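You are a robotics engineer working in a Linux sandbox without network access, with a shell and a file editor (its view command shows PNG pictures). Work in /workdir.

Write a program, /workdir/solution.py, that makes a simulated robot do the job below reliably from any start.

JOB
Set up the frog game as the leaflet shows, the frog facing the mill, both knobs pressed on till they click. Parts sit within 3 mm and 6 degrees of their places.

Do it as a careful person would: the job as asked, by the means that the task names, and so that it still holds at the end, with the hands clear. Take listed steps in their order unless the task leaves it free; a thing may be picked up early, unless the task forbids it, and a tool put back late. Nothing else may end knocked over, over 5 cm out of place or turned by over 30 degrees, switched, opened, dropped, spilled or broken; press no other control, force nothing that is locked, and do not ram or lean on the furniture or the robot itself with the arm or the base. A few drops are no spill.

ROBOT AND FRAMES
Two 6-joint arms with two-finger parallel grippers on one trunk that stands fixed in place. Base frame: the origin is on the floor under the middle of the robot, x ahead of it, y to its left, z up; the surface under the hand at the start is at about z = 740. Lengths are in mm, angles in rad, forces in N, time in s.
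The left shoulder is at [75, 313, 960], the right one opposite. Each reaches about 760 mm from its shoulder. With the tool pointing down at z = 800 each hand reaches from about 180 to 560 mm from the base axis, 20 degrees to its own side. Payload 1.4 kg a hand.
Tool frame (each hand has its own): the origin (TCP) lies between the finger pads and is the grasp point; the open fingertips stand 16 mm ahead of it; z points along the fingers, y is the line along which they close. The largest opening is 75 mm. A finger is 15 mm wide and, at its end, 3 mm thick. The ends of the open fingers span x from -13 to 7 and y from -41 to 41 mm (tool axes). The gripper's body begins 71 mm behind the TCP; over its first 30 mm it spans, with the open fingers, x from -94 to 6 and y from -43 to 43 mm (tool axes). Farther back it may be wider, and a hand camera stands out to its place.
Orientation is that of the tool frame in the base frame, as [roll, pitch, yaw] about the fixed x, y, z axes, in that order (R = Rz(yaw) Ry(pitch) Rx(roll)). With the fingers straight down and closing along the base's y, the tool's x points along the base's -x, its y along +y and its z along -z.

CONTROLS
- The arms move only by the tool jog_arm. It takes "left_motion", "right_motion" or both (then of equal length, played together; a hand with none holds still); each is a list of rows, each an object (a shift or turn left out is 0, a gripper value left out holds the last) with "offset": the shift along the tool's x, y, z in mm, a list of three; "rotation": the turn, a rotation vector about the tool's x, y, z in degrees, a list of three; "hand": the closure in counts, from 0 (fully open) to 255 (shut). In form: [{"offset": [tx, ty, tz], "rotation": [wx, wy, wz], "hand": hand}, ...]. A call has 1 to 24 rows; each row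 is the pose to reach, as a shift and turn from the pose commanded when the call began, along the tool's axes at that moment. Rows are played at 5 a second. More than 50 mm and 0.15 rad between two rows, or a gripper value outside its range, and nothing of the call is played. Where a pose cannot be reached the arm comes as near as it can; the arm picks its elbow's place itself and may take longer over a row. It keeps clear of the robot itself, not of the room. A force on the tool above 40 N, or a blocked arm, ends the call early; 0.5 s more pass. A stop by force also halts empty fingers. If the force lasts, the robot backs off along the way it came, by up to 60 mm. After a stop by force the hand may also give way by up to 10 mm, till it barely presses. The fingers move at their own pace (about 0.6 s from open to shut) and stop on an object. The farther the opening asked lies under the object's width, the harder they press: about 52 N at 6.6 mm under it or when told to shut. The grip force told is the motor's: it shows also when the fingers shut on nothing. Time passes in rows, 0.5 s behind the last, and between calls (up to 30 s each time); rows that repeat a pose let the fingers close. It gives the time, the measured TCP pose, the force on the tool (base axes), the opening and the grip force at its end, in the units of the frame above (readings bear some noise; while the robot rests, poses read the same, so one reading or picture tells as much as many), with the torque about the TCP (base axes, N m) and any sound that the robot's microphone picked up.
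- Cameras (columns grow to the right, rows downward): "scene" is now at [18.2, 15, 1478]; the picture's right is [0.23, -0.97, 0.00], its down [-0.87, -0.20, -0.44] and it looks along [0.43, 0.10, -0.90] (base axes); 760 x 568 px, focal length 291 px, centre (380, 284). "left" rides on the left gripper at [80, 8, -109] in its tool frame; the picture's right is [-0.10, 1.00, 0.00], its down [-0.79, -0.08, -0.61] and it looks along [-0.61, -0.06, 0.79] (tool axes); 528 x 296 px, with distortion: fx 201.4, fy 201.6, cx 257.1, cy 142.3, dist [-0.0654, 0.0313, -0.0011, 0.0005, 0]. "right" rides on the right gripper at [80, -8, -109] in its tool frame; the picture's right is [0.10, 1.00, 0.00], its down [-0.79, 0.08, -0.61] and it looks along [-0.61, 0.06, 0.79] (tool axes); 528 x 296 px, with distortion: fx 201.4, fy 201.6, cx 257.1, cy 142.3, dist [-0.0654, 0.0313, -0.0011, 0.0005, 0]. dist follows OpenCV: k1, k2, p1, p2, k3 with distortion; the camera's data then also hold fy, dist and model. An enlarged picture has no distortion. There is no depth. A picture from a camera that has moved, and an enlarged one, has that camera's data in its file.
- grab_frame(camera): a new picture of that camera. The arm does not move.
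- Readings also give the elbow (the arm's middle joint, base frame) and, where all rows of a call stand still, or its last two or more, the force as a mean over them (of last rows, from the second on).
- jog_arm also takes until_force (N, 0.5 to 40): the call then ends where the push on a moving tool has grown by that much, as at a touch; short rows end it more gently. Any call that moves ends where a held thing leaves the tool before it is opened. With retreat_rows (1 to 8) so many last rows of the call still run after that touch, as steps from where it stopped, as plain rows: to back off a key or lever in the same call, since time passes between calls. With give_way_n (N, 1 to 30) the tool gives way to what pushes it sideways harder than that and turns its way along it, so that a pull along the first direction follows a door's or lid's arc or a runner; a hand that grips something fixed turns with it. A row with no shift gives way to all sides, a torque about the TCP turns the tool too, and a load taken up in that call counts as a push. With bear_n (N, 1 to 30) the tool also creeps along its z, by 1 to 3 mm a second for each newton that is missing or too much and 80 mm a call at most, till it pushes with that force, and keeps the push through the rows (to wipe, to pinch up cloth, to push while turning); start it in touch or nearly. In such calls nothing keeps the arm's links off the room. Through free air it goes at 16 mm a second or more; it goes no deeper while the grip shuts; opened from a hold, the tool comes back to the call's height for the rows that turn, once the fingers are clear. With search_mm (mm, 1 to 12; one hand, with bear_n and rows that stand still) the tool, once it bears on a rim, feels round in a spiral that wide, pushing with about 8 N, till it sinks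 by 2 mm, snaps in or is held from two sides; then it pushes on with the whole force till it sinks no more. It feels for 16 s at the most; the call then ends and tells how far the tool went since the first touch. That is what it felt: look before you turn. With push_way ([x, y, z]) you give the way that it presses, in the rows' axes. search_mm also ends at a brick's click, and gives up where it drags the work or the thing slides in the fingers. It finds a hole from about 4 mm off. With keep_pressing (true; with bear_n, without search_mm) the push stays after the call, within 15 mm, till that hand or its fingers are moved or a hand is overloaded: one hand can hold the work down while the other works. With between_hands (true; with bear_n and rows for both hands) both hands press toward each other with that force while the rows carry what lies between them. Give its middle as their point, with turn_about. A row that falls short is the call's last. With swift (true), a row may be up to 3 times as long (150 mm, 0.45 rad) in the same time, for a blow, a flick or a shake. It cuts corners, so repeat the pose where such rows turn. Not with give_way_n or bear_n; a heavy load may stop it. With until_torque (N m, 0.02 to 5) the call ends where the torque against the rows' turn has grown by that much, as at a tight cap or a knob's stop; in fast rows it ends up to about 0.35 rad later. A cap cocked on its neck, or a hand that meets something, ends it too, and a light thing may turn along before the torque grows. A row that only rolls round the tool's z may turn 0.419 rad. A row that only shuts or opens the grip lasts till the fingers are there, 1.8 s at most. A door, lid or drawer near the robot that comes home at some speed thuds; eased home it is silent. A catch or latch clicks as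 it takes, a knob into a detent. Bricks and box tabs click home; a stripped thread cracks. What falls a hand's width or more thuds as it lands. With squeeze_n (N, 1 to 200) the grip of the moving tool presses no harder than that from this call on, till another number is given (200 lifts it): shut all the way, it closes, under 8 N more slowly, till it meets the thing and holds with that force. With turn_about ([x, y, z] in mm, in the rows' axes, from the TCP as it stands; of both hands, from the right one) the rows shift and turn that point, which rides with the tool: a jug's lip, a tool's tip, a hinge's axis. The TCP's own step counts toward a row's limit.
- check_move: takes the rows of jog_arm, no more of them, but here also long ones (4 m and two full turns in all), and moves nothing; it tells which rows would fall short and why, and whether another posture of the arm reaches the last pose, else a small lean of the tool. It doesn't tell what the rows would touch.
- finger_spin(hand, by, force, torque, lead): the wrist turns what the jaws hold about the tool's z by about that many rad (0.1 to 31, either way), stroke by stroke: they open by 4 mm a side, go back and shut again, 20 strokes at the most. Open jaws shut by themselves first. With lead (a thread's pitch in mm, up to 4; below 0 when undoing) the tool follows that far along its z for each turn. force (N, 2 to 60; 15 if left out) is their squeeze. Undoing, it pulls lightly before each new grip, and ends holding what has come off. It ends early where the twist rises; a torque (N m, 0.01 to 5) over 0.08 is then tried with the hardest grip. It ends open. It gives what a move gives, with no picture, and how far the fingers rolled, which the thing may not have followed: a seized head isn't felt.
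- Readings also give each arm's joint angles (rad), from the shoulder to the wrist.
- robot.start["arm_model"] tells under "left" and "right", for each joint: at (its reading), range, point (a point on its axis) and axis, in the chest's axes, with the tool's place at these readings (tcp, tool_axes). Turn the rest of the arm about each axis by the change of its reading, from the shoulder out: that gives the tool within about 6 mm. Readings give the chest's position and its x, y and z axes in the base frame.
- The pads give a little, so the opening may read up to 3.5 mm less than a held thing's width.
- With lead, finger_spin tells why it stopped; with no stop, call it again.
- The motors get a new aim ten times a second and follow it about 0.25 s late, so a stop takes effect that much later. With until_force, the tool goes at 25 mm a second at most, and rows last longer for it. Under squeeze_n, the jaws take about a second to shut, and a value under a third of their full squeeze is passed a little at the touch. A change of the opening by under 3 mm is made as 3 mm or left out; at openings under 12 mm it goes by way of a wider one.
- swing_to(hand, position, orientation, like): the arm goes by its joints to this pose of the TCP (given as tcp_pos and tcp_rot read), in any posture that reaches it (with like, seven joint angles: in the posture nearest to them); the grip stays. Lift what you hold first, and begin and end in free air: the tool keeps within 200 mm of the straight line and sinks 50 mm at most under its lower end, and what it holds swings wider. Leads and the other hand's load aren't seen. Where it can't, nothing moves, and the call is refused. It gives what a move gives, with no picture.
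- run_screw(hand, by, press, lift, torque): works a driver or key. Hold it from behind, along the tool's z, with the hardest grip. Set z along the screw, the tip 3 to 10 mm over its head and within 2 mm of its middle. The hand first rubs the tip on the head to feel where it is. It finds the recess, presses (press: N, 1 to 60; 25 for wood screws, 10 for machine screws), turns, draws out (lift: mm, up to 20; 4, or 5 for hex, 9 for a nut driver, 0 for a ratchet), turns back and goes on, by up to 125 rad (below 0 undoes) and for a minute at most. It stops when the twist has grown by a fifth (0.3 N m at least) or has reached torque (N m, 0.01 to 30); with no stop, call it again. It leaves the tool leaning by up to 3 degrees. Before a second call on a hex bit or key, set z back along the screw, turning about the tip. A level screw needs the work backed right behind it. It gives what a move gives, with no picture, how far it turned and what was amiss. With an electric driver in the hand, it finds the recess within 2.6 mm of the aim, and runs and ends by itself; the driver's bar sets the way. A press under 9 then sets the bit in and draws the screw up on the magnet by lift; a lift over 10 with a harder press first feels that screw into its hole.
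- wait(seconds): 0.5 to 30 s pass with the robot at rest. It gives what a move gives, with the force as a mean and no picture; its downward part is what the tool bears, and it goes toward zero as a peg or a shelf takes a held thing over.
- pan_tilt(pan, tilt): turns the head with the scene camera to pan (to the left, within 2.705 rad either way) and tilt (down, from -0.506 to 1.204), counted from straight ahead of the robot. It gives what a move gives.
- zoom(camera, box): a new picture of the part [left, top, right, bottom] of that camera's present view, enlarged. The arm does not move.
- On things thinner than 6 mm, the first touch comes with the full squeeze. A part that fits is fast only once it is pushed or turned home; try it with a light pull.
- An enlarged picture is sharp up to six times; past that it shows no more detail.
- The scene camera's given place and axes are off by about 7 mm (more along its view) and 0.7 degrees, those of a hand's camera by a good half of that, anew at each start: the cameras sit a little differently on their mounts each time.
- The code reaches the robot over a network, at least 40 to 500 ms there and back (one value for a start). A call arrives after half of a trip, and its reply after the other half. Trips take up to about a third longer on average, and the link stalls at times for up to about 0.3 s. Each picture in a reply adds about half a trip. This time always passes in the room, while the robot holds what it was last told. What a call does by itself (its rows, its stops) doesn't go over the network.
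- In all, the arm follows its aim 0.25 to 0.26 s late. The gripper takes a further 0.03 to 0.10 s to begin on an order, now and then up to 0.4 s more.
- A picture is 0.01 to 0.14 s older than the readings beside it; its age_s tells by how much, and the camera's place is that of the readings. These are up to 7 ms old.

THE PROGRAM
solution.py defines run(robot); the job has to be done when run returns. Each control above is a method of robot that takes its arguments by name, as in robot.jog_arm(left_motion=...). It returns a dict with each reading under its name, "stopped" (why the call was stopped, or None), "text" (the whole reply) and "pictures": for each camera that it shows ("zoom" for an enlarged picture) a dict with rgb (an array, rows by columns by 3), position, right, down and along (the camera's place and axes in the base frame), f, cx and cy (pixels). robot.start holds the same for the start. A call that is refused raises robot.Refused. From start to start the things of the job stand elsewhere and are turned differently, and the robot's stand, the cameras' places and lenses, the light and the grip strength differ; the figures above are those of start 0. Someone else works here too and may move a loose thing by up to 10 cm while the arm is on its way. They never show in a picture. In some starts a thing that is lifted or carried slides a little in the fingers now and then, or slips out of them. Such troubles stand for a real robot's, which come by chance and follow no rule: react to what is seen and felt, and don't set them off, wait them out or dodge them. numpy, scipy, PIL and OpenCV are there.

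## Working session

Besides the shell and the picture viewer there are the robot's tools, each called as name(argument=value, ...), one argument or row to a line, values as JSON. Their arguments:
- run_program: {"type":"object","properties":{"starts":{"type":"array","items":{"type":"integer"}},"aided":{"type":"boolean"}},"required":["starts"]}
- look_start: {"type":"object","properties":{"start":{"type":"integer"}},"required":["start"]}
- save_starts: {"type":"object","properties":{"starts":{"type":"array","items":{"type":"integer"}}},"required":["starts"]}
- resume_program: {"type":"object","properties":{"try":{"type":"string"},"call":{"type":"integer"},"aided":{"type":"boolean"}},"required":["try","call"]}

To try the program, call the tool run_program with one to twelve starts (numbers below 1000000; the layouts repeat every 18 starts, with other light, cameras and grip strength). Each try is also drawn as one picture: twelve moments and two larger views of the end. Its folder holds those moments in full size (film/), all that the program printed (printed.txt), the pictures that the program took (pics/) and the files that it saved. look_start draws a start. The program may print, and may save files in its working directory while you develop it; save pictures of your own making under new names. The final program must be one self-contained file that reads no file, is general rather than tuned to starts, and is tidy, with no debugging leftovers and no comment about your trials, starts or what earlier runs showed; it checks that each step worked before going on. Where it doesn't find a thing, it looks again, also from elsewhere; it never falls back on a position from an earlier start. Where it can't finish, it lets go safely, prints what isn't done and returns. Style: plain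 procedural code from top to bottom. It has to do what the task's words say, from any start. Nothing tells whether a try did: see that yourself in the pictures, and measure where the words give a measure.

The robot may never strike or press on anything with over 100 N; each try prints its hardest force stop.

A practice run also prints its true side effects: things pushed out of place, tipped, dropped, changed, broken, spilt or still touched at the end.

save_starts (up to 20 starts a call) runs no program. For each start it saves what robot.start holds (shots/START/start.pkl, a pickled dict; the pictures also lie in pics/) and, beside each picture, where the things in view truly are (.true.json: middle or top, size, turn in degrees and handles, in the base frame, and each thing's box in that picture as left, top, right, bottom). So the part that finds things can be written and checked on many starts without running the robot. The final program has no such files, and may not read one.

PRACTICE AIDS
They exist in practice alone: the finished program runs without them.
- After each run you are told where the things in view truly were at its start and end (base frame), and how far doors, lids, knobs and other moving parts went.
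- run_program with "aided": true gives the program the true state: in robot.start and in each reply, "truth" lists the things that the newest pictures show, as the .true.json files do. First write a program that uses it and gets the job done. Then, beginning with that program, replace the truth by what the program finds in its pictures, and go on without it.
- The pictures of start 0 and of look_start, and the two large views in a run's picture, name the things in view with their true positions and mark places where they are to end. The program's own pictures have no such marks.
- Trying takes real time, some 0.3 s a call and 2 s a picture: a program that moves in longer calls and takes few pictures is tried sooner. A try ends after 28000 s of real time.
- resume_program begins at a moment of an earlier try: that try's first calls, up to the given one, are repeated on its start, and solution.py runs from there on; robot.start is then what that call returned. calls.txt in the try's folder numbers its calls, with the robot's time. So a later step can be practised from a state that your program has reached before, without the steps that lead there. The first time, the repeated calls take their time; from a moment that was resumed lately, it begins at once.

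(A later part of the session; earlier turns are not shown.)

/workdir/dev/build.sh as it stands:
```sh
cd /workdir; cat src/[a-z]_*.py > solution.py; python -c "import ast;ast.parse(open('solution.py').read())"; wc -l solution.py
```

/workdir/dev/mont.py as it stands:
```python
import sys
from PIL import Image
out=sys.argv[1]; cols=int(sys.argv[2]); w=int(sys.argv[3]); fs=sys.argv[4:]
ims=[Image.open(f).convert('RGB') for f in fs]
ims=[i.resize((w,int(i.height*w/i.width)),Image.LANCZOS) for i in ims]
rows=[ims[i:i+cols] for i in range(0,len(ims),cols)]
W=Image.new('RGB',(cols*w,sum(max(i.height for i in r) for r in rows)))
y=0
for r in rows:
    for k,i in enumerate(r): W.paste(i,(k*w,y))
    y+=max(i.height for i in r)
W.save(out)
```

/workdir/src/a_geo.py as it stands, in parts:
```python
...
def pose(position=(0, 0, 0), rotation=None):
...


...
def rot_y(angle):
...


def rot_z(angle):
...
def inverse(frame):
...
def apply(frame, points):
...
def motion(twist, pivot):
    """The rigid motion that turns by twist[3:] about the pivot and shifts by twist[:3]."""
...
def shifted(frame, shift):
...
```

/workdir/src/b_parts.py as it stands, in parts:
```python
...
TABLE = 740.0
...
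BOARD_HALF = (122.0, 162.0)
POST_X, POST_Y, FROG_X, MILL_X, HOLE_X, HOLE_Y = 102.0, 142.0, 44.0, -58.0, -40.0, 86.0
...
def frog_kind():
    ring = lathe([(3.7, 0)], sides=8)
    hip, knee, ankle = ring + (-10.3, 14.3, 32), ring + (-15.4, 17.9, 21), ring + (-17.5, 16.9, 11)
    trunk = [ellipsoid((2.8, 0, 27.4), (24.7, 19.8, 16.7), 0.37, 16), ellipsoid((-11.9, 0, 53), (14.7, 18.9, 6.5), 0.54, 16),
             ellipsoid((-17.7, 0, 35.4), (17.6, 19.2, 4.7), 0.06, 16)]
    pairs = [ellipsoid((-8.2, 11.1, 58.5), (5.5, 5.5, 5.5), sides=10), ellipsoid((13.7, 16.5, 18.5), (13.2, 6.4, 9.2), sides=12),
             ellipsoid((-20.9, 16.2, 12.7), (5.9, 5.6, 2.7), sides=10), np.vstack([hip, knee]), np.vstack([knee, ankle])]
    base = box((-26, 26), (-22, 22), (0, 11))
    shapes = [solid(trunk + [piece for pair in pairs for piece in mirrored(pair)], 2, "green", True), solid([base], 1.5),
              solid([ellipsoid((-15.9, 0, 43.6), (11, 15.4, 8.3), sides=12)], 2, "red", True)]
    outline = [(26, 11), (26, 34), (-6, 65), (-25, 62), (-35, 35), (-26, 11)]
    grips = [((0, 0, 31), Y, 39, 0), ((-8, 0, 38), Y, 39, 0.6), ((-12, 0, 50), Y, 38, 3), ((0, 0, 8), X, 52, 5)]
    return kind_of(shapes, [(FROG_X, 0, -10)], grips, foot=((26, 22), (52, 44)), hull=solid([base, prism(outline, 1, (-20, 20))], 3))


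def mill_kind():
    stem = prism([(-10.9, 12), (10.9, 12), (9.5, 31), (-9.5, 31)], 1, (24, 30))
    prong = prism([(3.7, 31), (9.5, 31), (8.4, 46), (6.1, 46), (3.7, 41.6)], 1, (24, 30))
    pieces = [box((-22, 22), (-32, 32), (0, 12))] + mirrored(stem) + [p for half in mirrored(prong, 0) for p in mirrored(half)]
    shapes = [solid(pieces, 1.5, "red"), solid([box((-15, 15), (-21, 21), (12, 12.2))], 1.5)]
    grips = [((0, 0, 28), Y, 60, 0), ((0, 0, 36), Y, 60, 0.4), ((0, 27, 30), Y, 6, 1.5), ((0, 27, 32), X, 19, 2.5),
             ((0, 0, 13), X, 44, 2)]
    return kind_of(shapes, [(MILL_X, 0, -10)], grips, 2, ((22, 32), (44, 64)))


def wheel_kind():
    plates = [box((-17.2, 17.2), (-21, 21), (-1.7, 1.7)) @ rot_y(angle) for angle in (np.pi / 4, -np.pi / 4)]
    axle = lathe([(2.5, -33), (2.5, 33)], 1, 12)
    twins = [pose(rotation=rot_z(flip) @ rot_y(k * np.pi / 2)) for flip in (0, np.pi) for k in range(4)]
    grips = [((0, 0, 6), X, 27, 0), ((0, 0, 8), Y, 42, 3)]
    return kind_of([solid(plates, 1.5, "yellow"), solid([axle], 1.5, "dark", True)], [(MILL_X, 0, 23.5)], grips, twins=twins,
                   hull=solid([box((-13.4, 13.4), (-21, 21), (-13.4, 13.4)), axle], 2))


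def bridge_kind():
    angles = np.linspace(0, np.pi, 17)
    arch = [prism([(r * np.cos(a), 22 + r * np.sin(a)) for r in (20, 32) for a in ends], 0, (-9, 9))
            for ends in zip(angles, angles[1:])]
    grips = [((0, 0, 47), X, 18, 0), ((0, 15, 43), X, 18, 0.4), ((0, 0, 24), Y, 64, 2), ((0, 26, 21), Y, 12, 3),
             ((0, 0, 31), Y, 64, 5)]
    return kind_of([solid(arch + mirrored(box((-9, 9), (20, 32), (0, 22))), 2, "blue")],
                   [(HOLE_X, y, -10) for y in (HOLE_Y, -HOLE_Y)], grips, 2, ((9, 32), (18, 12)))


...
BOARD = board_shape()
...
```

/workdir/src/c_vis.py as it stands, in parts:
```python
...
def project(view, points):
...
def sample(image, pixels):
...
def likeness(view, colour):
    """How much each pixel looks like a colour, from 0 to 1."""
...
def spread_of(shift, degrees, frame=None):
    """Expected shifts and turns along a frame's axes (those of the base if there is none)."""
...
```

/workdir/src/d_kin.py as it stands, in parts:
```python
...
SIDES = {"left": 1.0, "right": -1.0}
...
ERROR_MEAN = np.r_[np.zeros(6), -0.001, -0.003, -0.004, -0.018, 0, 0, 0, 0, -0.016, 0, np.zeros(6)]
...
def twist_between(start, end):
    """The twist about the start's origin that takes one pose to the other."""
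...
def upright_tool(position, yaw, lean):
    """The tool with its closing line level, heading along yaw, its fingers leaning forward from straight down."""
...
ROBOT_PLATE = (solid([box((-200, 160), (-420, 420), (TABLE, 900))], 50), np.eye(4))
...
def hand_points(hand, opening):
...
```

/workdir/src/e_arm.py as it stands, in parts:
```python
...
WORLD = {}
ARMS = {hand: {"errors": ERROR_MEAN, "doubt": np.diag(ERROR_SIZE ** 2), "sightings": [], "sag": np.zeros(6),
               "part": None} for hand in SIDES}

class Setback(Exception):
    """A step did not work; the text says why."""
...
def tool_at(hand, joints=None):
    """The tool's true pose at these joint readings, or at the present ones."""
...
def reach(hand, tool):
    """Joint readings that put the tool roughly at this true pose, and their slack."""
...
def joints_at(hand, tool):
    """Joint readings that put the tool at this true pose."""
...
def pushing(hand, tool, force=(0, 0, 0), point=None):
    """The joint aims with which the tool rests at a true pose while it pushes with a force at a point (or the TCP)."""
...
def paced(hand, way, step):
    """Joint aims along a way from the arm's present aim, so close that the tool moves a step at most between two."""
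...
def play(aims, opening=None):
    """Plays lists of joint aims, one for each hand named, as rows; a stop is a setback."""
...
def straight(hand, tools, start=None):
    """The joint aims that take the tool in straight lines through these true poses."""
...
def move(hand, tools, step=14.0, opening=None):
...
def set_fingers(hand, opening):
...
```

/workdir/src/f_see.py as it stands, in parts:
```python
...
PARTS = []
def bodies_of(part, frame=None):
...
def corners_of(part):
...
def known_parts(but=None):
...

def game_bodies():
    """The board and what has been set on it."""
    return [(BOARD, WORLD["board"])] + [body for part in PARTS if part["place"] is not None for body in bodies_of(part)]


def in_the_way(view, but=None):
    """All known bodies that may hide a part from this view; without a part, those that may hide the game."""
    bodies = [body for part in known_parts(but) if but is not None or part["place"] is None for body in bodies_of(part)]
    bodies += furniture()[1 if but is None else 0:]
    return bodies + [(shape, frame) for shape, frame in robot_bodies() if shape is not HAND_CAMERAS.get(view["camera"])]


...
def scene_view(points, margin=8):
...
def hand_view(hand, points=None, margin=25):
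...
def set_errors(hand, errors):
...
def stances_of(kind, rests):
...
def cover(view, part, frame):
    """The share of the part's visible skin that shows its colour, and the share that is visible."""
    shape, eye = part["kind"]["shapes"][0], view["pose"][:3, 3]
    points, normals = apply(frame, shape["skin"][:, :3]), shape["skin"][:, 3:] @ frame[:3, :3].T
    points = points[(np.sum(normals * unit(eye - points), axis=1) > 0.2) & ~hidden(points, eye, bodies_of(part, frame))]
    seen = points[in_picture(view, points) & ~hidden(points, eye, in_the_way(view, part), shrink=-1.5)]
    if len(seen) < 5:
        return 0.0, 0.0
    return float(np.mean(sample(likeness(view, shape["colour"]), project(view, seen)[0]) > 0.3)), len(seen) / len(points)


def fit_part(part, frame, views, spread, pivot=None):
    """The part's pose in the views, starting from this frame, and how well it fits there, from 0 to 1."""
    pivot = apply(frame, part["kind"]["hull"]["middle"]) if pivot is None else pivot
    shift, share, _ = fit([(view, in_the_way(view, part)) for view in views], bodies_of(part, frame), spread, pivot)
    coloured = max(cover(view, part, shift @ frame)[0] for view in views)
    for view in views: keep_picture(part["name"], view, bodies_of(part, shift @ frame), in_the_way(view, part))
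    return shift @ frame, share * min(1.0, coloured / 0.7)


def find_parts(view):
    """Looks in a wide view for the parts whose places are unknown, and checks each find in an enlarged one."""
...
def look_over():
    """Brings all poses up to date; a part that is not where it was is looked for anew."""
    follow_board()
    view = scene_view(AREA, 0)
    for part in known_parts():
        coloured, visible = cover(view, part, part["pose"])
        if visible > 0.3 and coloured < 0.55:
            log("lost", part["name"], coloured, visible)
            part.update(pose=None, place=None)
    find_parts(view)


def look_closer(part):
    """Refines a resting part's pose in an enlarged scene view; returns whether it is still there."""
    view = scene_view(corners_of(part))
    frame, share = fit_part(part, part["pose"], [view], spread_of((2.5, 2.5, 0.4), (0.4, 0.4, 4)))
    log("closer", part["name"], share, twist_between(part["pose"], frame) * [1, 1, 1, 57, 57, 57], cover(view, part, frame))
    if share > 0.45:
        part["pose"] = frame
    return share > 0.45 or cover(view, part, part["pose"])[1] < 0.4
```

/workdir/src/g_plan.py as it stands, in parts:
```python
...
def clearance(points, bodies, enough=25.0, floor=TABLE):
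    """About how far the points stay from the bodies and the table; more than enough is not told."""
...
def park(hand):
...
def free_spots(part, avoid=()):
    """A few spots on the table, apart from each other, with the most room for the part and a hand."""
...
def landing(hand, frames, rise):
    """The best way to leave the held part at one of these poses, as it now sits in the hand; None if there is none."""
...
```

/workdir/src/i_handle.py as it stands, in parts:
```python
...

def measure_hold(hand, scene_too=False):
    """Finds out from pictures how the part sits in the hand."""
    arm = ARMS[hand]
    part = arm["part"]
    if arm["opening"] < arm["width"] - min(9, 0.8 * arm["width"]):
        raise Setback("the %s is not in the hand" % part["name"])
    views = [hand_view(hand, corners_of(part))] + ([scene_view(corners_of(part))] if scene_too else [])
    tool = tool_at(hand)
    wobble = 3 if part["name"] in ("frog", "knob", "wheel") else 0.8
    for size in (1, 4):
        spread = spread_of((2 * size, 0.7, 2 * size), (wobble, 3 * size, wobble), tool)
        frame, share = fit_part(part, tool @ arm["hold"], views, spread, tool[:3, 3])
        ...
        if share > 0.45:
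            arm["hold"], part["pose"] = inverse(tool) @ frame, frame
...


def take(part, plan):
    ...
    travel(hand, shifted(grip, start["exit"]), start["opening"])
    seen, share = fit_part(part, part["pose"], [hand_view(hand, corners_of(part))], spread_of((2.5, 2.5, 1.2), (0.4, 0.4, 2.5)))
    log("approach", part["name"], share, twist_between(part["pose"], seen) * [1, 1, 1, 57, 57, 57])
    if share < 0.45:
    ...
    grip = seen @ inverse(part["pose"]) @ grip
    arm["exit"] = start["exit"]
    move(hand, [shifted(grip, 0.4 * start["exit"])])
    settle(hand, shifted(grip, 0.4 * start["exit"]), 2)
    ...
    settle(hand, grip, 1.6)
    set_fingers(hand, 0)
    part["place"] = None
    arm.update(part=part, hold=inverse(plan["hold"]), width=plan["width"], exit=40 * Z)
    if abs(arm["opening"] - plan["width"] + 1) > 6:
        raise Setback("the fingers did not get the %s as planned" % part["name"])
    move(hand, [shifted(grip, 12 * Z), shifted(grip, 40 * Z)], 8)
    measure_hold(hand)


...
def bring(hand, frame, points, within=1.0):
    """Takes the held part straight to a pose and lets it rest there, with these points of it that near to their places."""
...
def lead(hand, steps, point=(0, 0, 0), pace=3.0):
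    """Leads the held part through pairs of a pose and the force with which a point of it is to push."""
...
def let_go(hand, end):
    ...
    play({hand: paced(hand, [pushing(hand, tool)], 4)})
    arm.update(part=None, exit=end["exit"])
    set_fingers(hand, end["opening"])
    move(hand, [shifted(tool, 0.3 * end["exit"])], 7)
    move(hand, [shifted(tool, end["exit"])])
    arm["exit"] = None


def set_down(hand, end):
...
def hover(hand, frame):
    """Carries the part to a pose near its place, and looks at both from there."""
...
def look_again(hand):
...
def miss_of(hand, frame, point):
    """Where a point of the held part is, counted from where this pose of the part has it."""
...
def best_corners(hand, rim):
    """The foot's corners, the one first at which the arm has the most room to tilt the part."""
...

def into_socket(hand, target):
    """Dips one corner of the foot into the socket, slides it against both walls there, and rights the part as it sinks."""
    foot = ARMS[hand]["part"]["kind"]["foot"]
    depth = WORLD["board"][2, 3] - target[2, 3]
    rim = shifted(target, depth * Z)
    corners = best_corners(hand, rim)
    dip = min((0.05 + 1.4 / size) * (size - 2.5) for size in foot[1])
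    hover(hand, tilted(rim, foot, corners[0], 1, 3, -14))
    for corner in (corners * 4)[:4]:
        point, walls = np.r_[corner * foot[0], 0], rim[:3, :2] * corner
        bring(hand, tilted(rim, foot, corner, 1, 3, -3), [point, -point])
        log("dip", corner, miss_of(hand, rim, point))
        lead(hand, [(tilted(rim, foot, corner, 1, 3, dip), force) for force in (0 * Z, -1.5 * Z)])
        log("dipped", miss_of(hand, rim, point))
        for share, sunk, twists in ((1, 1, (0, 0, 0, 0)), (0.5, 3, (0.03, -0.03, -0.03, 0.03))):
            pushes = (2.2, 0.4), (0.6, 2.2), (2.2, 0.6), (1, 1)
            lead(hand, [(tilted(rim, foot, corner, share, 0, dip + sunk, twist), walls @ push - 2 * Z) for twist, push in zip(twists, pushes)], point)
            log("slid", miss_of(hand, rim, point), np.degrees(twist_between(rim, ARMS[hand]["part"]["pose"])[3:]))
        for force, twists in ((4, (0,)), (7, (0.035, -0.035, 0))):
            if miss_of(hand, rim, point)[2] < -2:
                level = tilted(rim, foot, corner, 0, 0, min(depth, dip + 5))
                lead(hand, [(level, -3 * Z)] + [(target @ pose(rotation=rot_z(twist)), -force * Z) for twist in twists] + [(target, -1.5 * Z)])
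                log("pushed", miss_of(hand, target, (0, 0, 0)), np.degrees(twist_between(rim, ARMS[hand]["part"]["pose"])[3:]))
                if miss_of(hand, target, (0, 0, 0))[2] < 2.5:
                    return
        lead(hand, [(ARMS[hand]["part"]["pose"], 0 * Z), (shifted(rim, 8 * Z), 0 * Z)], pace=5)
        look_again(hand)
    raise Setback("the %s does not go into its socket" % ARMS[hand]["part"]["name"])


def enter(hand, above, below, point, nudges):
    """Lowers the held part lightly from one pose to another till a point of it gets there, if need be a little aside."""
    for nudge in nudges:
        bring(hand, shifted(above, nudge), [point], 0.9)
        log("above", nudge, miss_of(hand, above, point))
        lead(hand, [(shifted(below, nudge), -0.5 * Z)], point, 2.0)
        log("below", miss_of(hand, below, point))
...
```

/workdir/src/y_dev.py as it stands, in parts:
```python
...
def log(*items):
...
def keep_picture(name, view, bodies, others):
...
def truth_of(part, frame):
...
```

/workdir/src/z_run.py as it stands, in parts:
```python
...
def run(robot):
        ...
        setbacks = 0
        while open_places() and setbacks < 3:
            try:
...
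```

```bash
cd /workdir/dev; cat > q0.py <<'E'
from p0 import *
for h in SIDES: set_errors(h,ERROR_MEAN)
pull = {hand: upright_tool((3.7 - BOARD_HALF[0], side * (POST_Y - 2), 0), -side * np.pi / 2, 0.3) @ pose((-2, 0, -5)) for hand, side in SIDES.items()}
push = {hand: pose((-BOARD_HALF[0] - 2.5, side * 135, -22), rot_y(-0.38)) @ upright_tool((0, 0, 0), -side * np.pi / 2, 0.15) @ pose((-2, 0, -16)) for hand, side in SIDES.items()}
for name,g,o,f in (('pull',pull,22,-6),('push',push,0,8)):
  print(name, g['left'][:3,3], g['left'][:3,2])
  for bx in (365,460,560):
    B=pose((bx,-15,774)); P={}
    for h in SIDES:
        T=B@g[h]; P[h]=apply(T,hand_points(h,o)); q,sl=reach(h,T)
        print(bx,h,q,sl.round(),reach(h,shifted(T,60*Z))[1].round(),'plate',round(clearance(P[h],[ROBOT_PLATE],50,0)),'board',round(clearance(P[h],[(BOARD,B)],50,0),1),'ff',pushing(h,T,f*X)-joints_at(h,T))
    print('  gap',P['left'][:,1].min()-P['right'][:,1].max())
T=pull['left']; P=apply(T,hand_points('left',22)); P=P[P[:,2]<0]; print(P.min(0),P.max(0))
E
python q0.py
```

```text
pull [-118.3   139.57    5.37] [ 0.   -0.3  -0.96]
365 left [-0.73  0.22  2.48  0.24 -0.23  0.81] 86.0 102.0 plate 42 board -12.0 ff [-0.    0.    0.01  0.09 -0.07 -0.02]
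365 right [ 0.64  0.17  2.55  0.25  0.25 -0.91] 76.0 92.0 plate 42 board -12.0 ff [0.   0.   0.01 0.1  0.06 0.02]
  gap 135.8999983039368
460 left [-0.54  0.46  2.13  0.41 -0.26  1.01] 139.0 134.0 plate 50 board -12.0 ff [-0.    0.    0.01  0.11 -0.06 -0.02]
460 right [ 0.46  0.42  2.18  0.41  0.28 -1.09] 130.0 133.0 plate 50 board -12.0 ff [0.   0.   0.01 0.11 0.05 0.02]
  gap 135.8999983039368
560 left [-0.42  0.74  1.65  0.65 -0.28  1.14] 123.0 105.0 plate 50 board -12.0 ff [-0.    0.    0.01  0.12 -0.04 -0.02]
560 right [ 0.35  0.7   1.71  0.64  0.29 -1.21] 128.0 105.0 plate 50 board -12.0 ff [0.   0.   0.01 0.12 0.04 0.02]
  gap 135.8999983039368
push [-130.48  135.41   -7.03] [ 0.37 -0.15 -0.92]
365 left [-1.06  0.24  2.64 -0.06  0.24  0.57] 62.0 75.0 plate -7 board -0.2 ff [ 0.01 -0.   -0.01 -0.08  0.11  0.03]
365 right [ 0.99  0.17  2.75 -0.11 -0.21 -0.64] 46.0 60.0 plate -7 board -0.2 ff [-0.   -0.   -0.01 -0.09 -0.1  -0.03]
  gap 101.3064749801004
460 left [-0.77  0.4   2.41 -0.04  0.14  0.86] 96.0 107.0 plate 50 board -0.2 ff [ 0.01 -0.   -0.01 -0.11  0.08  0.03]
460 right [ 0.69  0.35  2.5  -0.08 -0.11 -0.93] 83.0 94.0 plate 50 board -0.2 ff [-0.   -0.   -0.02 -0.12 -0.07 -0.03]
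  gap 101.3064749801004
560 left [-0.58  0.6   2.06  0.1   0.07  1.04] 150.0 153.0 plate 50 board -0.2 ff [ 0.01 -0.   -0.02 -0.13  0.06  0.03]
560 right [ 0.5   0.56  2.13  0.06 -0.04 -1.1 ] 138.0 143.0 plate 50 board -0.2 ff [-0.   -0.   -0.02 -0.14 -0.05 -0.03]
  gap 101.3064749801004
[-133.63  128.33  -11.99] [-102.97  143.83   -0.64]
```

```bash
cd /workdir; sed -i 's/side \* (POST_Y - 2), 0), -side \* np.pi \/ 2, 0.3) @ pose((-2, 0, -5))/side * (POST_Y + 4), 0), -side * np.pi \/ 2, 0.3) @ pose((-2, 0, -6.5))/; s/rot_y(-0.38)/rot_y(-0.28)/' src/h_board.py; sh dev/build.sh
```

```text
1858 solution.py
```

run_program(
  starts=[0,3],
  aided=true,
)

```text
start 0: the program ran to its end; ended at 361 s after 250 calls; force stops 1, the hardest at 44 N; side effects: frog bridge1 is still touched; picture: runs/011_start0/film.png
truly, at the start (base frame, mm): tall post middle [511.0, 350.0, 794.0], turned -93.0 degrees; short post middle [396.0, 269.0, 769.0], turned -63.0 degrees; tall post middle [574.0, 432.0, 794.0], turned -84.0 degrees; short post middle [378.0, 405.0, 769.0], turned -110.0 degrees; back panel middle [540.0, 310.0, 792.0], turned 0.0 degrees; side panel middle [540.0, 260.0, 784.0], turned 0.0 degrees; side panel middle [540.0, 210.0, 784.0], turned 0.0 degrees; cast frog middle [655.0, -268.0, 773.0], turned -99.0 degrees; mill frame middle [560.0, -236.0, 763.0], turned -128.0 degrees; paddle wheel middle [446.0, -243.0, 753.0], turned -56.0 degrees; bridge middle [603.0, -369.0, 767.0], turned -104.0 degrees; bridge middle [496.0, -341.0, 767.0], turned -119.0 degrees; post knob middle [375.0, -271.0, 754.0], turned -117.0 degrees; post knob middle [387.0, -341.0, 754.0], turned -69.0 degrees
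truly, at the end (base frame, mm): tall post middle [511.0, 350.0, 794.0], turned -93.0 degrees; short post middle [396.0, 269.0, 769.0], turned -63.0 degrees; tall post middle [574.0, 432.0, 794.0], turned -84.0 degrees; short post middle [378.0, 405.0, 769.0], turned -110.0 degrees; back panel middle [540.0, 310.0, 792.0], turned 0.0 degrees; side panel middle [540.0, 260.0, 784.0], turned 0.0 degrees; side panel middle [540.0, 210.0, 784.0], turned 0.0 degrees; cast frog middle [418.0, -12.0, 798.0], turned -90.0 degrees; mill frame middle [320.0, -13.0, 788.0], turned -89.0 degrees; paddle wheel middle [320.0, -14.0, 799.0], turned 91.0 degrees; bridge middle [354.0, 80.0, 836.0], turned -89.0 degrees; bridge middle [340.0, 73.0, 793.0], turned -90.0 degrees; post knob middle [387.0, -341.0, 754.0], turned -69.0 degrees; game board middle [378.0, -13.0, 757.0], turned -90.0 degrees

start 3: the program ran to its end; ended at 355 s after 275 calls; force stops 0; side effects: frog bridge1 is still touched; frog bridge2 is still touched; picture: runs/011_start3/film.png
truly, at the start (base frame, mm): tall post middle [766.0, 260.0, 794.0], turned -87.0 degrees; short post middle [494.0, 357.0, 769.0], turned -112.0 degrees; tall post middle [565.0, 352.0, 794.0], turned -70.0 degrees; short post middle [306.0, 268.0, 769.0], turned -114.0 degrees; back panel middle [540.0, 310.0, 792.0], turned 0.0 degrees; side panel middle [540.0, 260.0, 784.0], turned 0.0 degrees; side panel middle [540.0, 210.0, 784.0], turned 0.0 degrees; cast frog middle [636.0, -280.0, 773.0], turned -99.0 degrees; mill frame middle [503.0, -255.0, 763.0], turned -129.0 degrees; paddle wheel middle [326.0, -151.0, 753.0], turned -58.0 degrees; bridge middle [613.0, -382.0, 767.0], turned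 -116.0 degrees; bridge middle [516.0, -346.0, 767.0], turned -117.0 degrees; post knob middle [398.0, -359.0, 754.0], turned -114.0 degrees; post knob middle [310.0, -398.0, 754.0], turned -98.0 degrees
truly, at the end (base frame, mm): tall post middle [766.0, 260.0, 794.0], turned -87.0 degrees; short post middle [494.0, 357.0, 769.0], turned -112.0 degrees; tall post middle [565.0, 352.0, 794.0], turned -70.0 degrees; short post middle [306.0, 268.0, 769.0], turned -114.0 degrees; back panel middle [540.0, 310.0, 792.0], turned 0.0 degrees; side panel middle [540.0, 260.0, 784.0], turned 0.0 degrees; side panel middle [540.0, 210.0, 784.0], turned 0.0 degrees; cast frog middle [416.0, -16.0, 798.0], turned -90.0 degrees; mill frame middle [318.0, -16.0, 788.0], turned -90.0 degrees; paddle wheel middle [318.0, -15.0, 799.0], turned 90.0 degrees; bridge middle [353.0, 72.0, 819.0], turned -94.0 degrees; bridge middle [336.0, 70.0, 792.0], turned -90.0 degrees; game board middle [376.0, -16.0, 757.0], turned -90.0 degrees
```

```bash
cd /workdir; grep -v -E "confirm|settled|sight|follow" runs/011_start0/log.txt | cut -c1-170 | sed 's/  */ /g' | head -130
```

```text
7 board [551.7 0.1 785.4] [ 0.7 -0.2 0.6] 0.94
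7 leaflet [ 746.7 -276. 740. ] [ 902.7 196. 1070. ]
9 writing 0.24 -1.00
52 CHECKPOINT 68.80 119.77 11.79
54 lost side panel 0.53 0.90
71 pinch 7.60
72 pinch 7.60
74 slide left 3.00 [8.6 0.4 3.6] [-3.5 -0.3 -0.7 -0.3 -1.6 -0.4]
74 slide right 3.00 [9.4 0.3 1.7] [-3.8 0.4 0.3 0.3 -1.9 -0.1]
76 slide left 5.15 [ 7.7 -0.5 0.8] [-2.7 0.2 -1. -0.4 -0.4 -0.4]
76 slide right 5.47 [ 9.1 -0.2 3.4] [-3.2 -0.1 -0.5 0.3 -0.3 0.1]
78 slide left 5.87 [10.5 0.3 2.5] [-3.1 0.4 -1.3 -0.3 -0.1 -0.5]
78 slide right 6.43 [8.8 0. 4.2] [-4.6 -0.3 -1. 0.4 -0.1 -0. ]
80 slide left 6.28 [7. 2. 0.1] [-2.6 0.7 -1.5 -0.1 0.3 -0.6]
80 slide right 7.48 [8. 0.3 7.2] [-4. -0.4 -1.2 0.2 0.5 0.1]
82 slide left 6.34 [9.4 0.9 5. ] [-2.9 0.9 -1.8 -0.1 0.1 -0.4]
82 slide right 7.91 [ 8.8 -0.6 5.1] [-4.5 -0.7 -1.5 -0.2 0.7 0.3]
84 slide left 6.60 [7.4 0.9 3.3] [-2.4 0.9 -1.9 -0. 0.6 -0.6]
84 slide right 8.20 [10.6 -1.2 4.4] [-4.8 -1.2 -1.8 0.1 0.8 0.3]
90 CHECKPOINT 122.80 203.11 14.09
93 closer frog 0.78 [ 0.2 -0. -0.3 0. -0. -0. ] (0.97 1.00)
93 PLAN frog right 2.45 True 39 [-12. 0. 39.9] [ 6.2 0. -7.9] (61 61)
96 approach frog 0.73 [-0.8 -1.8 0.8 -0.2 -0.7 -0.5]
102 hold frog 0.71 38.60 [-1.2 0.8 -2. -0.5 1.5 -0.1] (truth [4.7 0.7 1.1])
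102 corners ((10 [1 1]) (10 [-1 -1]) (10 [ 1 -1]) (10 [-1 1]))
107 hold frog 0.70 38.60 [-0.5 -0.4 -0.5 0.2 -1.6 0.2] (truth [ 0.6 -0.3 0.2])
109 dip [1 1] [-2.5 -3.7 2.6]
110 dipped [-2. -3. -1.9]
111 slid [-0. 1. -6.9] [-4.6 4.1 -0.1]
112 slid [ 0. -0.5 -7.8] [-2.1 1.9 0.5]
113 pushed [ 0.9 -0.6 2. ] [-0.2 -0.6 -0.3]
118 CHECKPOINT 166.70 255.54 15.74
121 closer mill 0.85 [ 0.1 -0. -0.1 -0. -0. -0. ] (0.71 1.00)
121 PLAN mill right 1.23 True 60 [-3.2 0. 39.1] [ 3.4 0. -9.4] (75.00 75.00)
124 approach mill 0.82 [ 0. -2. -0. -0.2 0. -0.2]
130 hold mill 0.82 59.40 [-0.7 0.3 -0.8 -0. 0.1 -0.2] (truth [ 3.1 -0.1 1.3])
130 corners ((10 [1 1]) (10 [-1 -1]) (10 [ 1 -1]) (10 [-1 1]))
134 hold mill 0.76 59.40 [ 0.8 0.1 0.2 -0. -0. 0.1] (truth [ 0.3 -1.4 0.3])
138 dip [1 1] [-3.1 -2.3 2.5]
139 dipped [-3. -3. -3.2]
140 slid [-0.1 0.9 -6. ] [-4. 4.6 0.1]
141 slid [ 0.1 0.6 -8.2] [-1.7 2.6 0.3]
142 pushed [-0.9 0.7 1.1] [-0.1 0.3 0.5]
147 CHECKPOINT 210.80 319.88 17.37
150 closer wheel 0.69 [ 0.1 -0.1 -0.1 -0.1 -0.3 0. ] (0.96 1.00)
150 PLAN wheel right 1.87 True 27 [-0. 3.5 16.6] [ 0. -1.4 -9.9] (49 49)
153 approach wheel 0.69 [-0.5 -1. -1.2 -0. 0.1 0.2]
158 hold wheel 0.69 25.70 [-1.4 0.1 0.8 0.8 -1. 1.5] (truth [ 2.3 -0.8 0.1])
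162 hold wheel 0.56 25.70 [ 0.4 0.1 -1.6 2.1 2.6 -1.2] (truth [ 0.1 -0.9 -0.1])
168 above [-0. 0. 0.] [-0.8 -0.7 -1.4]
169 below [-1.4 -0.3 1.3]
171 hold wheel 0.60 25.70 [ 0.6 0.3 -1.6 -0.2 0.4 0.4] (truth [ 0.2 -1.2 1.2])
171 below [-0.9 -1.3 2.7]
174 hold wheel 0.57 25.70 [-0.4 -0. 0.6 -0.1 -0.4 -0. ] (truth [ 0.3 -1.8 0.5])
174 rests [-0.7 -1.9 2. ] [ 0.4 0.2 -0. ]
179 CHECKPOINT 249.80 369.97 19.33
182 closer bridge 0.79 [ 0.2 -0.2 -0.1 -0.3 -0.2 0. ] (0.98 1.00)
182 PLAN bridge right 0.73 True 18 [-0. 2.9 50.4] [ 0. -2.4 -9.7] (40 40)
185 approach bridge 0.97 [ 0.7 0.9 -1.3 0.4 0.7 0.3]
191 hold bridge 0.96 17.30 [-0.4 2.3 -1.7 -1.8 0.3 -0.3] (truth [5. 1.9 0.3])
191 corners ((10 [1 1]) (10 [ 1 -1]) (10 [-1 1]) (3.30 [-1 -1]))
195 hold bridge 0.59 17.30 [-3.8 -0.3 -4.1 0.2 1.5 -0.7] (truth [-1.3 3.1 5.6])
197 dip [1 1] [2.9 2.5 3.7]
198 dipped [2.9 5. 1. ]
199 slid [1.8 4.9 0.1] [11. -7.5 0.2]
200 slid [ 1.6 7.2 -1.6] [ 6.5 -4. 0.9]
204 hold bridge 0.84 17.30 [ 9.8 -1.6 -0.5 2.1 7. 0.6] (truth [-0.2 -0.1 1.3])
205 dip [ 1 -1] [ 2.8 -2.7 2.8]
206 dipped [ 2.2 -2.2 -1.2]
207 slid [-2.3 0.9 -1.6] [-9.4 -6.9 0.2]
209 slid [-2.3 1.3 -1.2] [-4.2 -3.1 1.3]
213 hold bridge 0.81 17.30 [ 0.1 0. 0. 0.1 -0.5 -0.1] (truth [-1.2 -0.5 1.5])
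216 dip [-1 1] [-3.4 3.5 2.9]
217 dipped [-2.7 2.5 -0.4]
218 slid [ 0. -0.6 -3.4] [ 9.5 7.3 -0.2]
220 slid [ 0.3 -0.8 -4.8] [4.8 3.6 1. ]
221 pushed [-2.3 0.5 1.9] [0.5 0.4 0.4]
226 CHECKPOINT 332.50 502.71 21.91
228 lost bridge 0.51 0.95
231 closer bridge 0.84 [ 0.2 -0.1 -0. -0.1 -0.3 -0. ] (0.97 1.00)
231 PLAN bridge right 6.78 True 64 [-6.6 0. 33. ] [ 4.4 0. -9. ] (75.00 75.00)
234 approach bridge 0.70 [ 0.1 -2.3 1. 0.1 0.4 0.2]
239 hold bridge 0.70 62.90 [ 0.7 0.8 -0.4 -0. 1.1 -0.1] (truth [ 4.9 -0.4 2.3])
239 corners ((10 [1 1]) (10 [-1 1]) (8.42 [ 1 -1]) (5.85 [-1 -1]))
248 hold bridge 0.58 62.90 [ 0.7 0.2 -2.9 -0.5 4.3 0.2] (truth [ -4.2 -5.9 -12.1])
250 SETBACK the arm stopped: stopped in row 3 (right hand): the force on the tool passed its limit at 44 N (the readings are from after the stop); the commanded pose is n
250 ({hand: paced(hand, straight(hand, tools), step)}, opening)
 ~~~~^^^^^^^^^^^^^^^^^^^^^^^^^^^^^^^^^^^^^^^^^^^^^^^^^^^^^^^^^^^
 File "solution.py", line 744, in play
 raise Setback("the arm stopped: %s" % reply["stopped"])
<run_path>.Setback: the arm stopped: stopped in row 3 (right hand): the force on the tool passed its limit at 44 N (the readings are from after the stop); the commanded p

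During handling of the above exception, another exception occurred:

Traceback (most recent call last):
 File "solution.py", line 1852, in run
 recover()
 ~~~~~~~^^
 File "solution.py", line 1822, in recover
 raise Setback("holding")
<run_path>.Setback: holding
```

```bash
cd /workdir/runs/011_start0; ls fit_19* fit_20*; python ../../dev/mont.py ../../dev/m.png 3 460 fit_191_right_bridge.jpg fit_195_right_bridge.jpg fit_195_scene_bridge.jpg fit_193_right_sight.jpg fit_204_right_bridge.jpg fit_204_scene_bridge.jpg; grep -E "sight|settled" log.txt | tail -32 | cut -c1-120 | sed 's/  */ /g' | paste - - 
```

```text
fit_191_right_bridge.jpg
fit_193_right_sight.jpg
fit_195_right_bridge.jpg
fit_195_scene_bridge.jpg
fit_202_right_sight.jpg
fit_204_right_bridge.jpg
fit_204_scene_bridge.jpg
64 settled 1 0.32	65 settled 0 0.47
68 settled 1 1.14	69 settled 0 0.89
98 settled 1 0.85	99 settled 0 1.20
104 settled 1 1.29	105 sight right 0.87 [-0.2 -1.1 -0.7 -0.1 0.2 -0.1] [0.2 0.2 0.1]
109 settled 1 0.87	126 settled 1 0.92
127 settled 0 1.05	131 settled 0 1.94
132 sight right 0.82 [-1.5 0.3 0.3 0. 0. 0.2] [0.2 0.2 0.2]	138 settled 3 0.96
154 settled 0 1.99	155 settled 0 1.55
159 settled 0 2.27	160 sight right 0.77 [-0.8 -0.5 -2. 0.3 -0.2 -0.1] [0.1 0.1 0.2]
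168 settled 5 1.78	187 settled 1 0.40
188 settled 0 0.87	192 settled 0 2.01
193 sight right 0.74 [ 0.5 0.5 -0.1 0.4 0.3 0. ] [0.1 0.1 0.1]	197 settled 1 0.92
202 sight right 0.68 [-1.5 0.1 -0.4 0. -0.2 -0.2] [0.1 0.1 0.1]	205 settled 0 0.62
211 sight right 0.68 [ 0.1 -0.4 -0.9 0.1 -0.1 -0.2] [0.1 0.1 0.1]	216 settled 2 0.68
235 settled 0 1.57	236 settled 0 1.49
245 settled 4 4.78	246 sight right 0.29 [-1.6 0.4 -0.6 0. 0.2 -0.4] [0.2 0.2 0.2]
```

View /workdir/dev/m.png

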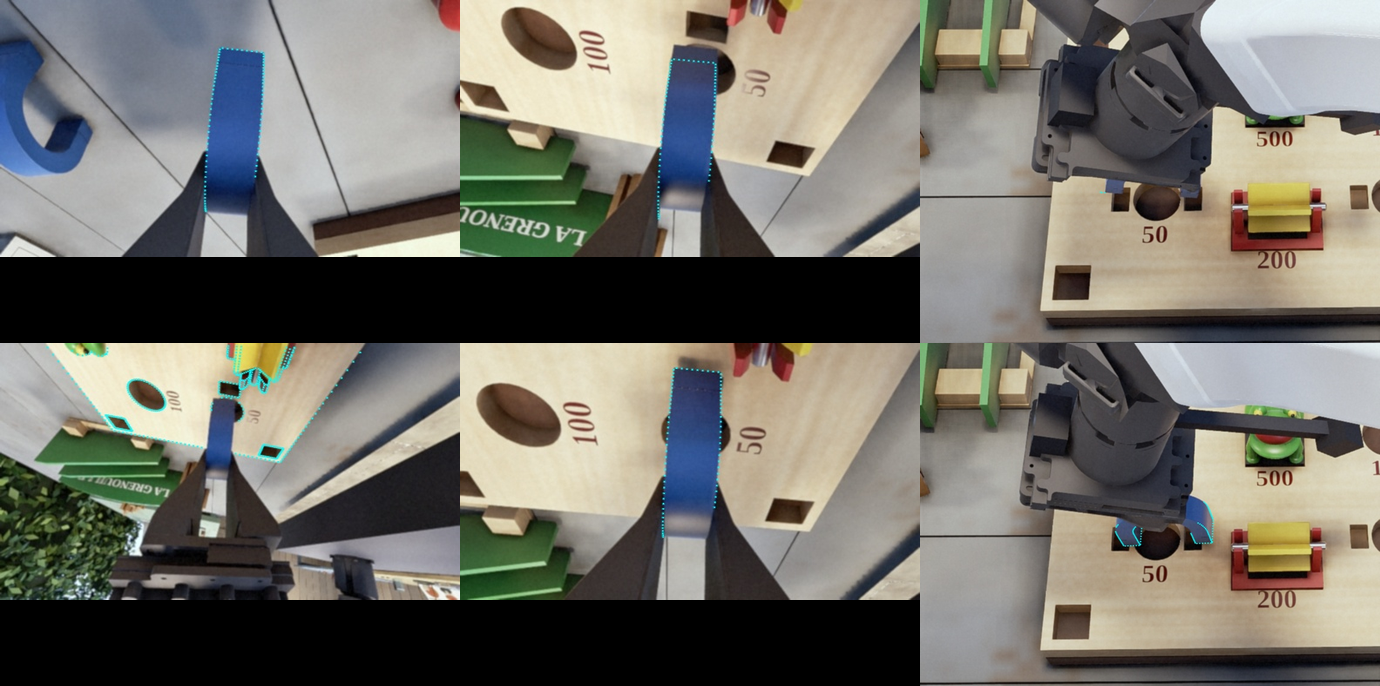

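```bash
cd /workdir; cat > dev/ed.py <<'E'
def sub(path, old, new, count=1):
    path='/workdir/src/'+path
    s=open(path).read()
    assert s.count(old)>=1, (path, old)
    open(path,'w').write(s.replace(old,new) if count==0 else s.replace(old,new,count))
def swap(path, name, text):
    """replace the function called name by text"""
    import re
    path='/workdir/src/'+path
    s=open(path).read()
    a=s.index('def %s('%name)
    m=re.search(r'\n\n\n(?=\S)|\n\n(?=# ---)',s[a:])
    b=a+m.start() if m else len(s.rstrip('\n'))
    open(path,'w').write(s[:a]+text.strip('\n')+s[b:])
E
cd dev; python - <<'E'
from ed import *
sub('b_parts.py','[(FROG_X, 0, -10)]','[(FROG_X, 0, -9)]')
sub('b_parts.py','[(MILL_X, 0, -10)]','[(MILL_X, 0, -9)]')
sub('b_parts.py','(MILL_X, 0, 23.5)','(MILL_X, 0, 24.5)')
sub('b_parts.py','(HOLE_X, y, -10)','(HOLE_X, y, -9)')
swap('f_see.py','game_bodies','''
def is_landmark(part):
    return part["place"] is not None and part["name"] in ("mill", "tall post", "short post")


def landmarks():
    """The board and those parts on it whose edges help to tell where a camera is."""
    return [(BOARD, WORLD["board"])] + [body for part in PARTS if is_landmark(part) for body in bodies_of(part)]
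''')
sub('f_see.py','game_bodies()','landmarks()',0)
sub('f_see.py','if but is not None or part["place"] is None for','if but is not None or not is_landmark(part) for')
sub('f_see.py','those that may hide the game','those that may hide the landmarks')
sub('f_see.py','''    return float(np.mean(sample(likeness(view, shape["colour"]), project(view, seen)[0]) > 0.3)), len(seen) / len(points)''',
'''    like = cv2.dilate(likeness(view, shape["colour"]), np.ones((3, 3), np.uint8))
    return float(np.mean(sample(like, project(view, seen)[0]) > 0.3)), len(seen) / len(points)''')
sub('f_see.py','''def fit_part(part, frame, views, spread, pivot=None):''','''def fit_part(part, frame, views, spread, pivot=None, rough=True):''')
sub('f_see.py','''bodies_of(part, frame), spread, pivot)''','''bodies_of(part, frame), spread, pivot, rough)''')
sub('f_see.py','min(1.0, coloured / 0.7)','min(1.0, coloured / 0.75)')
sub('f_see.py','''        if visible > 0.3 and coloured < 0.55:
            log("lost", part["name"], coloured, visible)
            part.update(pose=None, place=None)
    find_parts(view)
''','''        if visible > 0.3 and coloured < 0.7 and not look_closer(part):
            log("lost", part["name"], coloured, visible)
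            part.update(pose=None, place=None)
    find_parts(view)
    for part in known_parts():
        for place in part["kind"]["places"]:
            if part["place"] is None and part["name"] != "knob" and sits_at(part, part["pose"], place):
                part.update(pose=WORLD["board"] @ place, place=place)
''')
swap('f_see.py','look_closer','''
def sits_at(part, frame, place):
    misses = [twist_between(WORLD["board"] @ place @ twin, frame) for twin in part["kind"]["twins"]]
    return any(np.linalg.norm(miss[:3]) < 3 and (np.linalg.norm(miss[3:]) < 0.09 or part["name"] == "wheel") for miss in misses)


def look_closer(part):
    """Checks a resting part's pose in an enlarged scene view, refining a loose one's; returns whether it is still there."""
    view = scene_view(corners_of(part))
    spin = 20 if part["name"] == "wheel" and part["place"] is not None else 0.4
    frame, share = fit_part(part, part["pose"], [view], spread_of((2.5, 2.5, 0.4), (0.4, spin, 3)))
    log("closer", part["name"], share, twist_between(part["pose"], frame) * [1, 1, 1, 57, 57, 57], cover(view, part, frame))
    if share < 0.45:
        return cover(view, part, part["pose"])[1] < 0.4
    if part["place"] is None or not sits_at(part, frame, part["place"]):
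        part.update(pose=frame, place=None)
    return True
''')
swap('i_handle.py','measure_hold','''
def holds_something(hand):
    arm = ARMS[hand]
    return arm["opening"] > max(2, arm["width"] - 25)


def measure_hold(hand, scene_too=False):
    """Finds out from pictures how the part sits in the hand: about as before, or clearly otherwise after a slip."""
    arm = ARMS[hand]
    part = arm["part"]
    if not holds_something(hand):
        raise Setback("the %s is not in the hand" % part["name"])
    views = [hand_view(hand, corners_of(part))] + ([scene_view(corners_of(part))] if scene_too else [])
    tool, fits = tool_at(hand), []
    wobble = 2.5 if part["name"] in ("frog", "knob", "wheel") else 0.7
    for size, rough, handicap in ((1, False, 0), (1, True, 0.01), (3, True, 0.05), (8, True, 0.12)):
        if not fits or max(fits)[0] < 0.9 - 2 * handicap:
            spread = spread_of((1.3 * size, 0.7, 1.3 * size), (wobble, max(wobble, 1.5 * size), wobble), tool)
            frame, share = fit_part(part, tool @ arm["hold"], views, spread, tool[:3, 3], rough)
            fits.append((share - handicap, len(fits), frame))
    share, _, frame = max(fits)
    for view in views: keep_picture(part["name"], view, bodies_of(part, frame), in_the_way(view, part))
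    log("hold", part["name"], [f[0] for f in fits], arm["opening"], twist_between(arm["hold"], inverse(tool) @ frame) * [1, 1, 1, 57, 57, 57], truth_of(part, frame))
    if share < 0.4:
        raise Setback("the %s does not sit in the hand as it should" % part["name"])
    arm["hold"], part["pose"] = inverse(tool) @ frame, frame
''')
sub('i_handle.py','''    set_fingers(hand, 0)
    part["place"] = None
    arm.update(part=part, hold=inverse(plan["hold"]), width=plan["width"], exit=40 * Z)
    if abs(arm["opening"] - plan["width"] + 1) > 6:
        raise Setback("the fingers did not get the %s as planned" % part["name"])
''','''    # The shutting fingers centre the part and turn it flat; in their own plane it stays where it is.
    miss = twist_between(np.eye(4), inverse(tool_at(hand)) @ grip) * (1, 0, 1, 0, 1, 0)
    set_fingers(hand, 0)
    if abs(arm["opening"] - plan["width"] + 1) > 5:
        raise Setback("the fingers did not get the %s as planned" % part["name"])
    part.update(place=None, taken=part["pose"])
    arm.update(part=part, hold=motion(miss, np.zeros(3)) @ inverse(plan["hold"]), width=plan["width"], leaving=None)
''')
sub('i_handle.py','''    arm["exit"] = start["exit"]
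''','''    arm["leaving"] = start
''')
sub('i_handle.py','''    arm.update(part=None, exit=end["exit"])
    set_fingers(hand, end["opening"])
    move(hand, [shifted(tool, 0.3 * end["exit"])], 7)
    move(hand, [shifted(tool, end["exit"])])
    arm["exit"] = None
''','''    arm.update(part=None, leaving=end)
    back_off(hand)


def back_off(hand):
    end, tool = ARMS[hand]["leaving"], tool_at(hand)
    set_fingers(hand, end["opening"])
    near = paced(hand, straight(hand, [shifted(tool, 0.3 * end["exit"])], tool), 7)
    play({hand: near + straight(hand, [shifted(tool, end["exit"])], shifted(tool, 0.3 * end["exit"]))})
    ARMS[hand]["leaving"] = None
''')
sub('e_arm.py','''"part": None}''','''"part": None, "leaving": None}''')
swap('i_handle.py','tilted','''
def tilted(rim, foot, corner, shares, back=0.0, depth=0.0, twist=0.0):
    """A part's pose over its socket with one corner of its foot lowest, that far back from the socket's corner and that deep."""
    slopes = np.multiply(shares, 0.05 + 1.4 / np.array(foot[1])) * corner
    return rim @ pose(np.r_[-back * corner, -depth]) @ motion((0, 0, 0, -slopes[1], slopes[0], twist), np.r_[corner * foot[0], 0])
''')
swap('i_handle.py','into_socket','''
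def into_socket(hand, target):
    """Dips one corner of the foot into the socket, slides it against both walls there, and rights the part as it sinks."""
    foot = ARMS[hand]["part"]["kind"]["foot"]
    depth = WORLD["board"][2, 3] - target[2, 3]
    rim = shifted(target, depth * Z)
    corners = best_corners(hand, rim)
    dip = min((0.05 + 1.4 / size) * (size - 2.5) for size in foot[1])
    hover(hand, tilted(rim, foot, corners[0], 1, 3, -14))
    for corner in (corners * 4)[:4]:
        point, walls, away = np.r_[corner * foot[0], 0], rim[:3, :2] * corner, -0.025 * corner[0] * corner[1]
        bring(hand, tilted(rim, foot, corner, 1, 3, -3), [point, -point])
        log("dip", corner, miss_of(hand, rim, point))
        lead(hand, [(tilted(rim, foot, corner, 1, 3, dip), force) for force in (0 * Z, -1.5 * Z)])
        log("dipped", miss_of(hand, rim, point))
        slides = [[(1, 1, 0, (2.2, 0.4)), (1, 1, 0, (0.6, 2.2)), (1, 2, 0, (2.2, 0.6)), (1, 2, away / 2, (0.7, 0.7))],
                  [((1, 0), 2, away, (0.3, 0.7)), ((1, 0), 3, away, (0.3, 0.3)), ((1, 0), 3, -away, (1.5, 0.3)), ((1, 0), 4, 0, (0.7, 0))]]
        for slide in slides:
            if miss_of(hand, rim, point)[2] > -3 - dip or foot[1][1] < 2 * foot[0][1]:
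                lead(hand, [(tilted(rim, foot, corner, shares, 0, dip + sunk, twist), walls @ push - 2 * Z) for shares, sunk, twist, push in slide], point)
                log("slid", miss_of(hand, rim, point), np.degrees(twist_between(rim, ARMS[hand]["part"]["pose"])[3:]))
        for force, twists in ((4, (0,)), (7, (0.035, -0.035, 0))):
            sunk = np.clip(2 - miss_of(hand, rim, point)[2], 0, depth)
            if force == 4 or sunk > 4:
                steps = [(shifted(rim, -sunk * Z), -2.5 * Z)]
                steps += [(shifted(rim, -min(depth, sunk + 6) * Z) @ pose(rotation=rot_z(twist)), -force * Z) for twist in twists]
                lead(hand, steps)
                if miss_of(hand, rim, (0, 0, 0))[2] < -4.5:
                    lead(hand, [(target, -force * Z), (target, -1.5 * Z)])
                log("pushed", miss_of(hand, target, (0, 0, 0)), np.degrees(twist_between(rim, ARMS[hand]["part"]["pose"])[3:]))
                if miss_of(hand, target, (0, 0, 0))[2] < 2.5:
                    return
        lead(hand, [(ARMS[hand]["part"]["pose"], 0 * Z), (shifted(rim, 8 * Z), 0 * Z)], pace=5)
        look_again(hand)
    raise Setback("the %s does not go into its socket" % ARMS[hand]["part"]["name"])
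''')
sub('f_see.py','''    for view in views: keep_picture(part["name"], view, bodies_of(part, shift @ frame), in_the_way(view, part))
''','')
sub('f_see.py','''    log("closer",''','''    keep_picture(part["name"], view, bodies_of(part, frame), in_the_way(view, part))
    log("closer",''')
sub('i_handle.py','''    seen, share = fit_part(part, part["pose"], [hand_view(hand, corners_of(part))], spread_of((2.5, 2.5, 1.2), (0.4, 0.4, 2.5)))
''','''    view = hand_view(hand, corners_of(part))
    seen, share = fit_part(part, part["pose"], [view], spread_of((2.5, 2.5, 1.2), (0.4, 0.4, 2.5)))
    keep_picture(part["name"], view, bodies_of(part, seen), in_the_way(view, part))
''')
swap('z_run.py','recover','''
def put_down(hand):
    """Leaves the held part on a free spot of the table, upright if the hold allows; a panel goes back into the rack."""
    part = ARMS[hand]["part"]
    lift = np.clip(TABLE + (135 if "panel" in part["name"] else 70) - corners_of(part)[:, 2].min(), 20, 100)
    move(hand, [shifted(tool_at(hand), lift * Z)], 6)
    end = landing(hand, [part["taken"]], 30) if "panel" in part["name"] else None
    for rests in (part["kind"]["rests"][:1], part["kind"]["rests"][1:]):
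        end = end or landing(hand, [shifted(stance, spot) for spot in free_spots(part) for stance in stances_of(part["kind"], rests)], 30)
    if not end:
        raise Setback("there is no place to put the %s down" % part["name"])
    set_down(hand, end)


def recover():
    """After a setback: puts down what a hand holds, and takes both hands out of the way."""
    for hand, arm in ARMS.items():
        if arm["part"] and holds_something(hand):
            put_down(hand)
        elif arm["part"]:
            arm["part"]["pose"] = None
            arm.update(part=None, leaving={"opening": 10, "exit": 50 * Z})
        if arm["leaving"]:
            back_off(hand)
        park(hand)
''')
sub('z_run.py','setbacks < 3','setbacks < 4')
sub('z_run.py','[-700:]','[-500:]')
E
cd ..; sh dev/build.sh; cat > dev/lg.sh <<'E'
# lg.sh RUN [grep -v pattern] : compact log
grep -v -E "${2:-confirm|settled|sight|follow|slide|CHECK|corners|closer}" /workdir/runs/$1/log.txt | sed 's/  */ /g; s/\[ /[/g; s/ \]/]/g; s/\. / /g; s/-0\([] ]\)/0\1/g' | cut -c1-${3:-150}
E
```

```text
1913 solution.py
```

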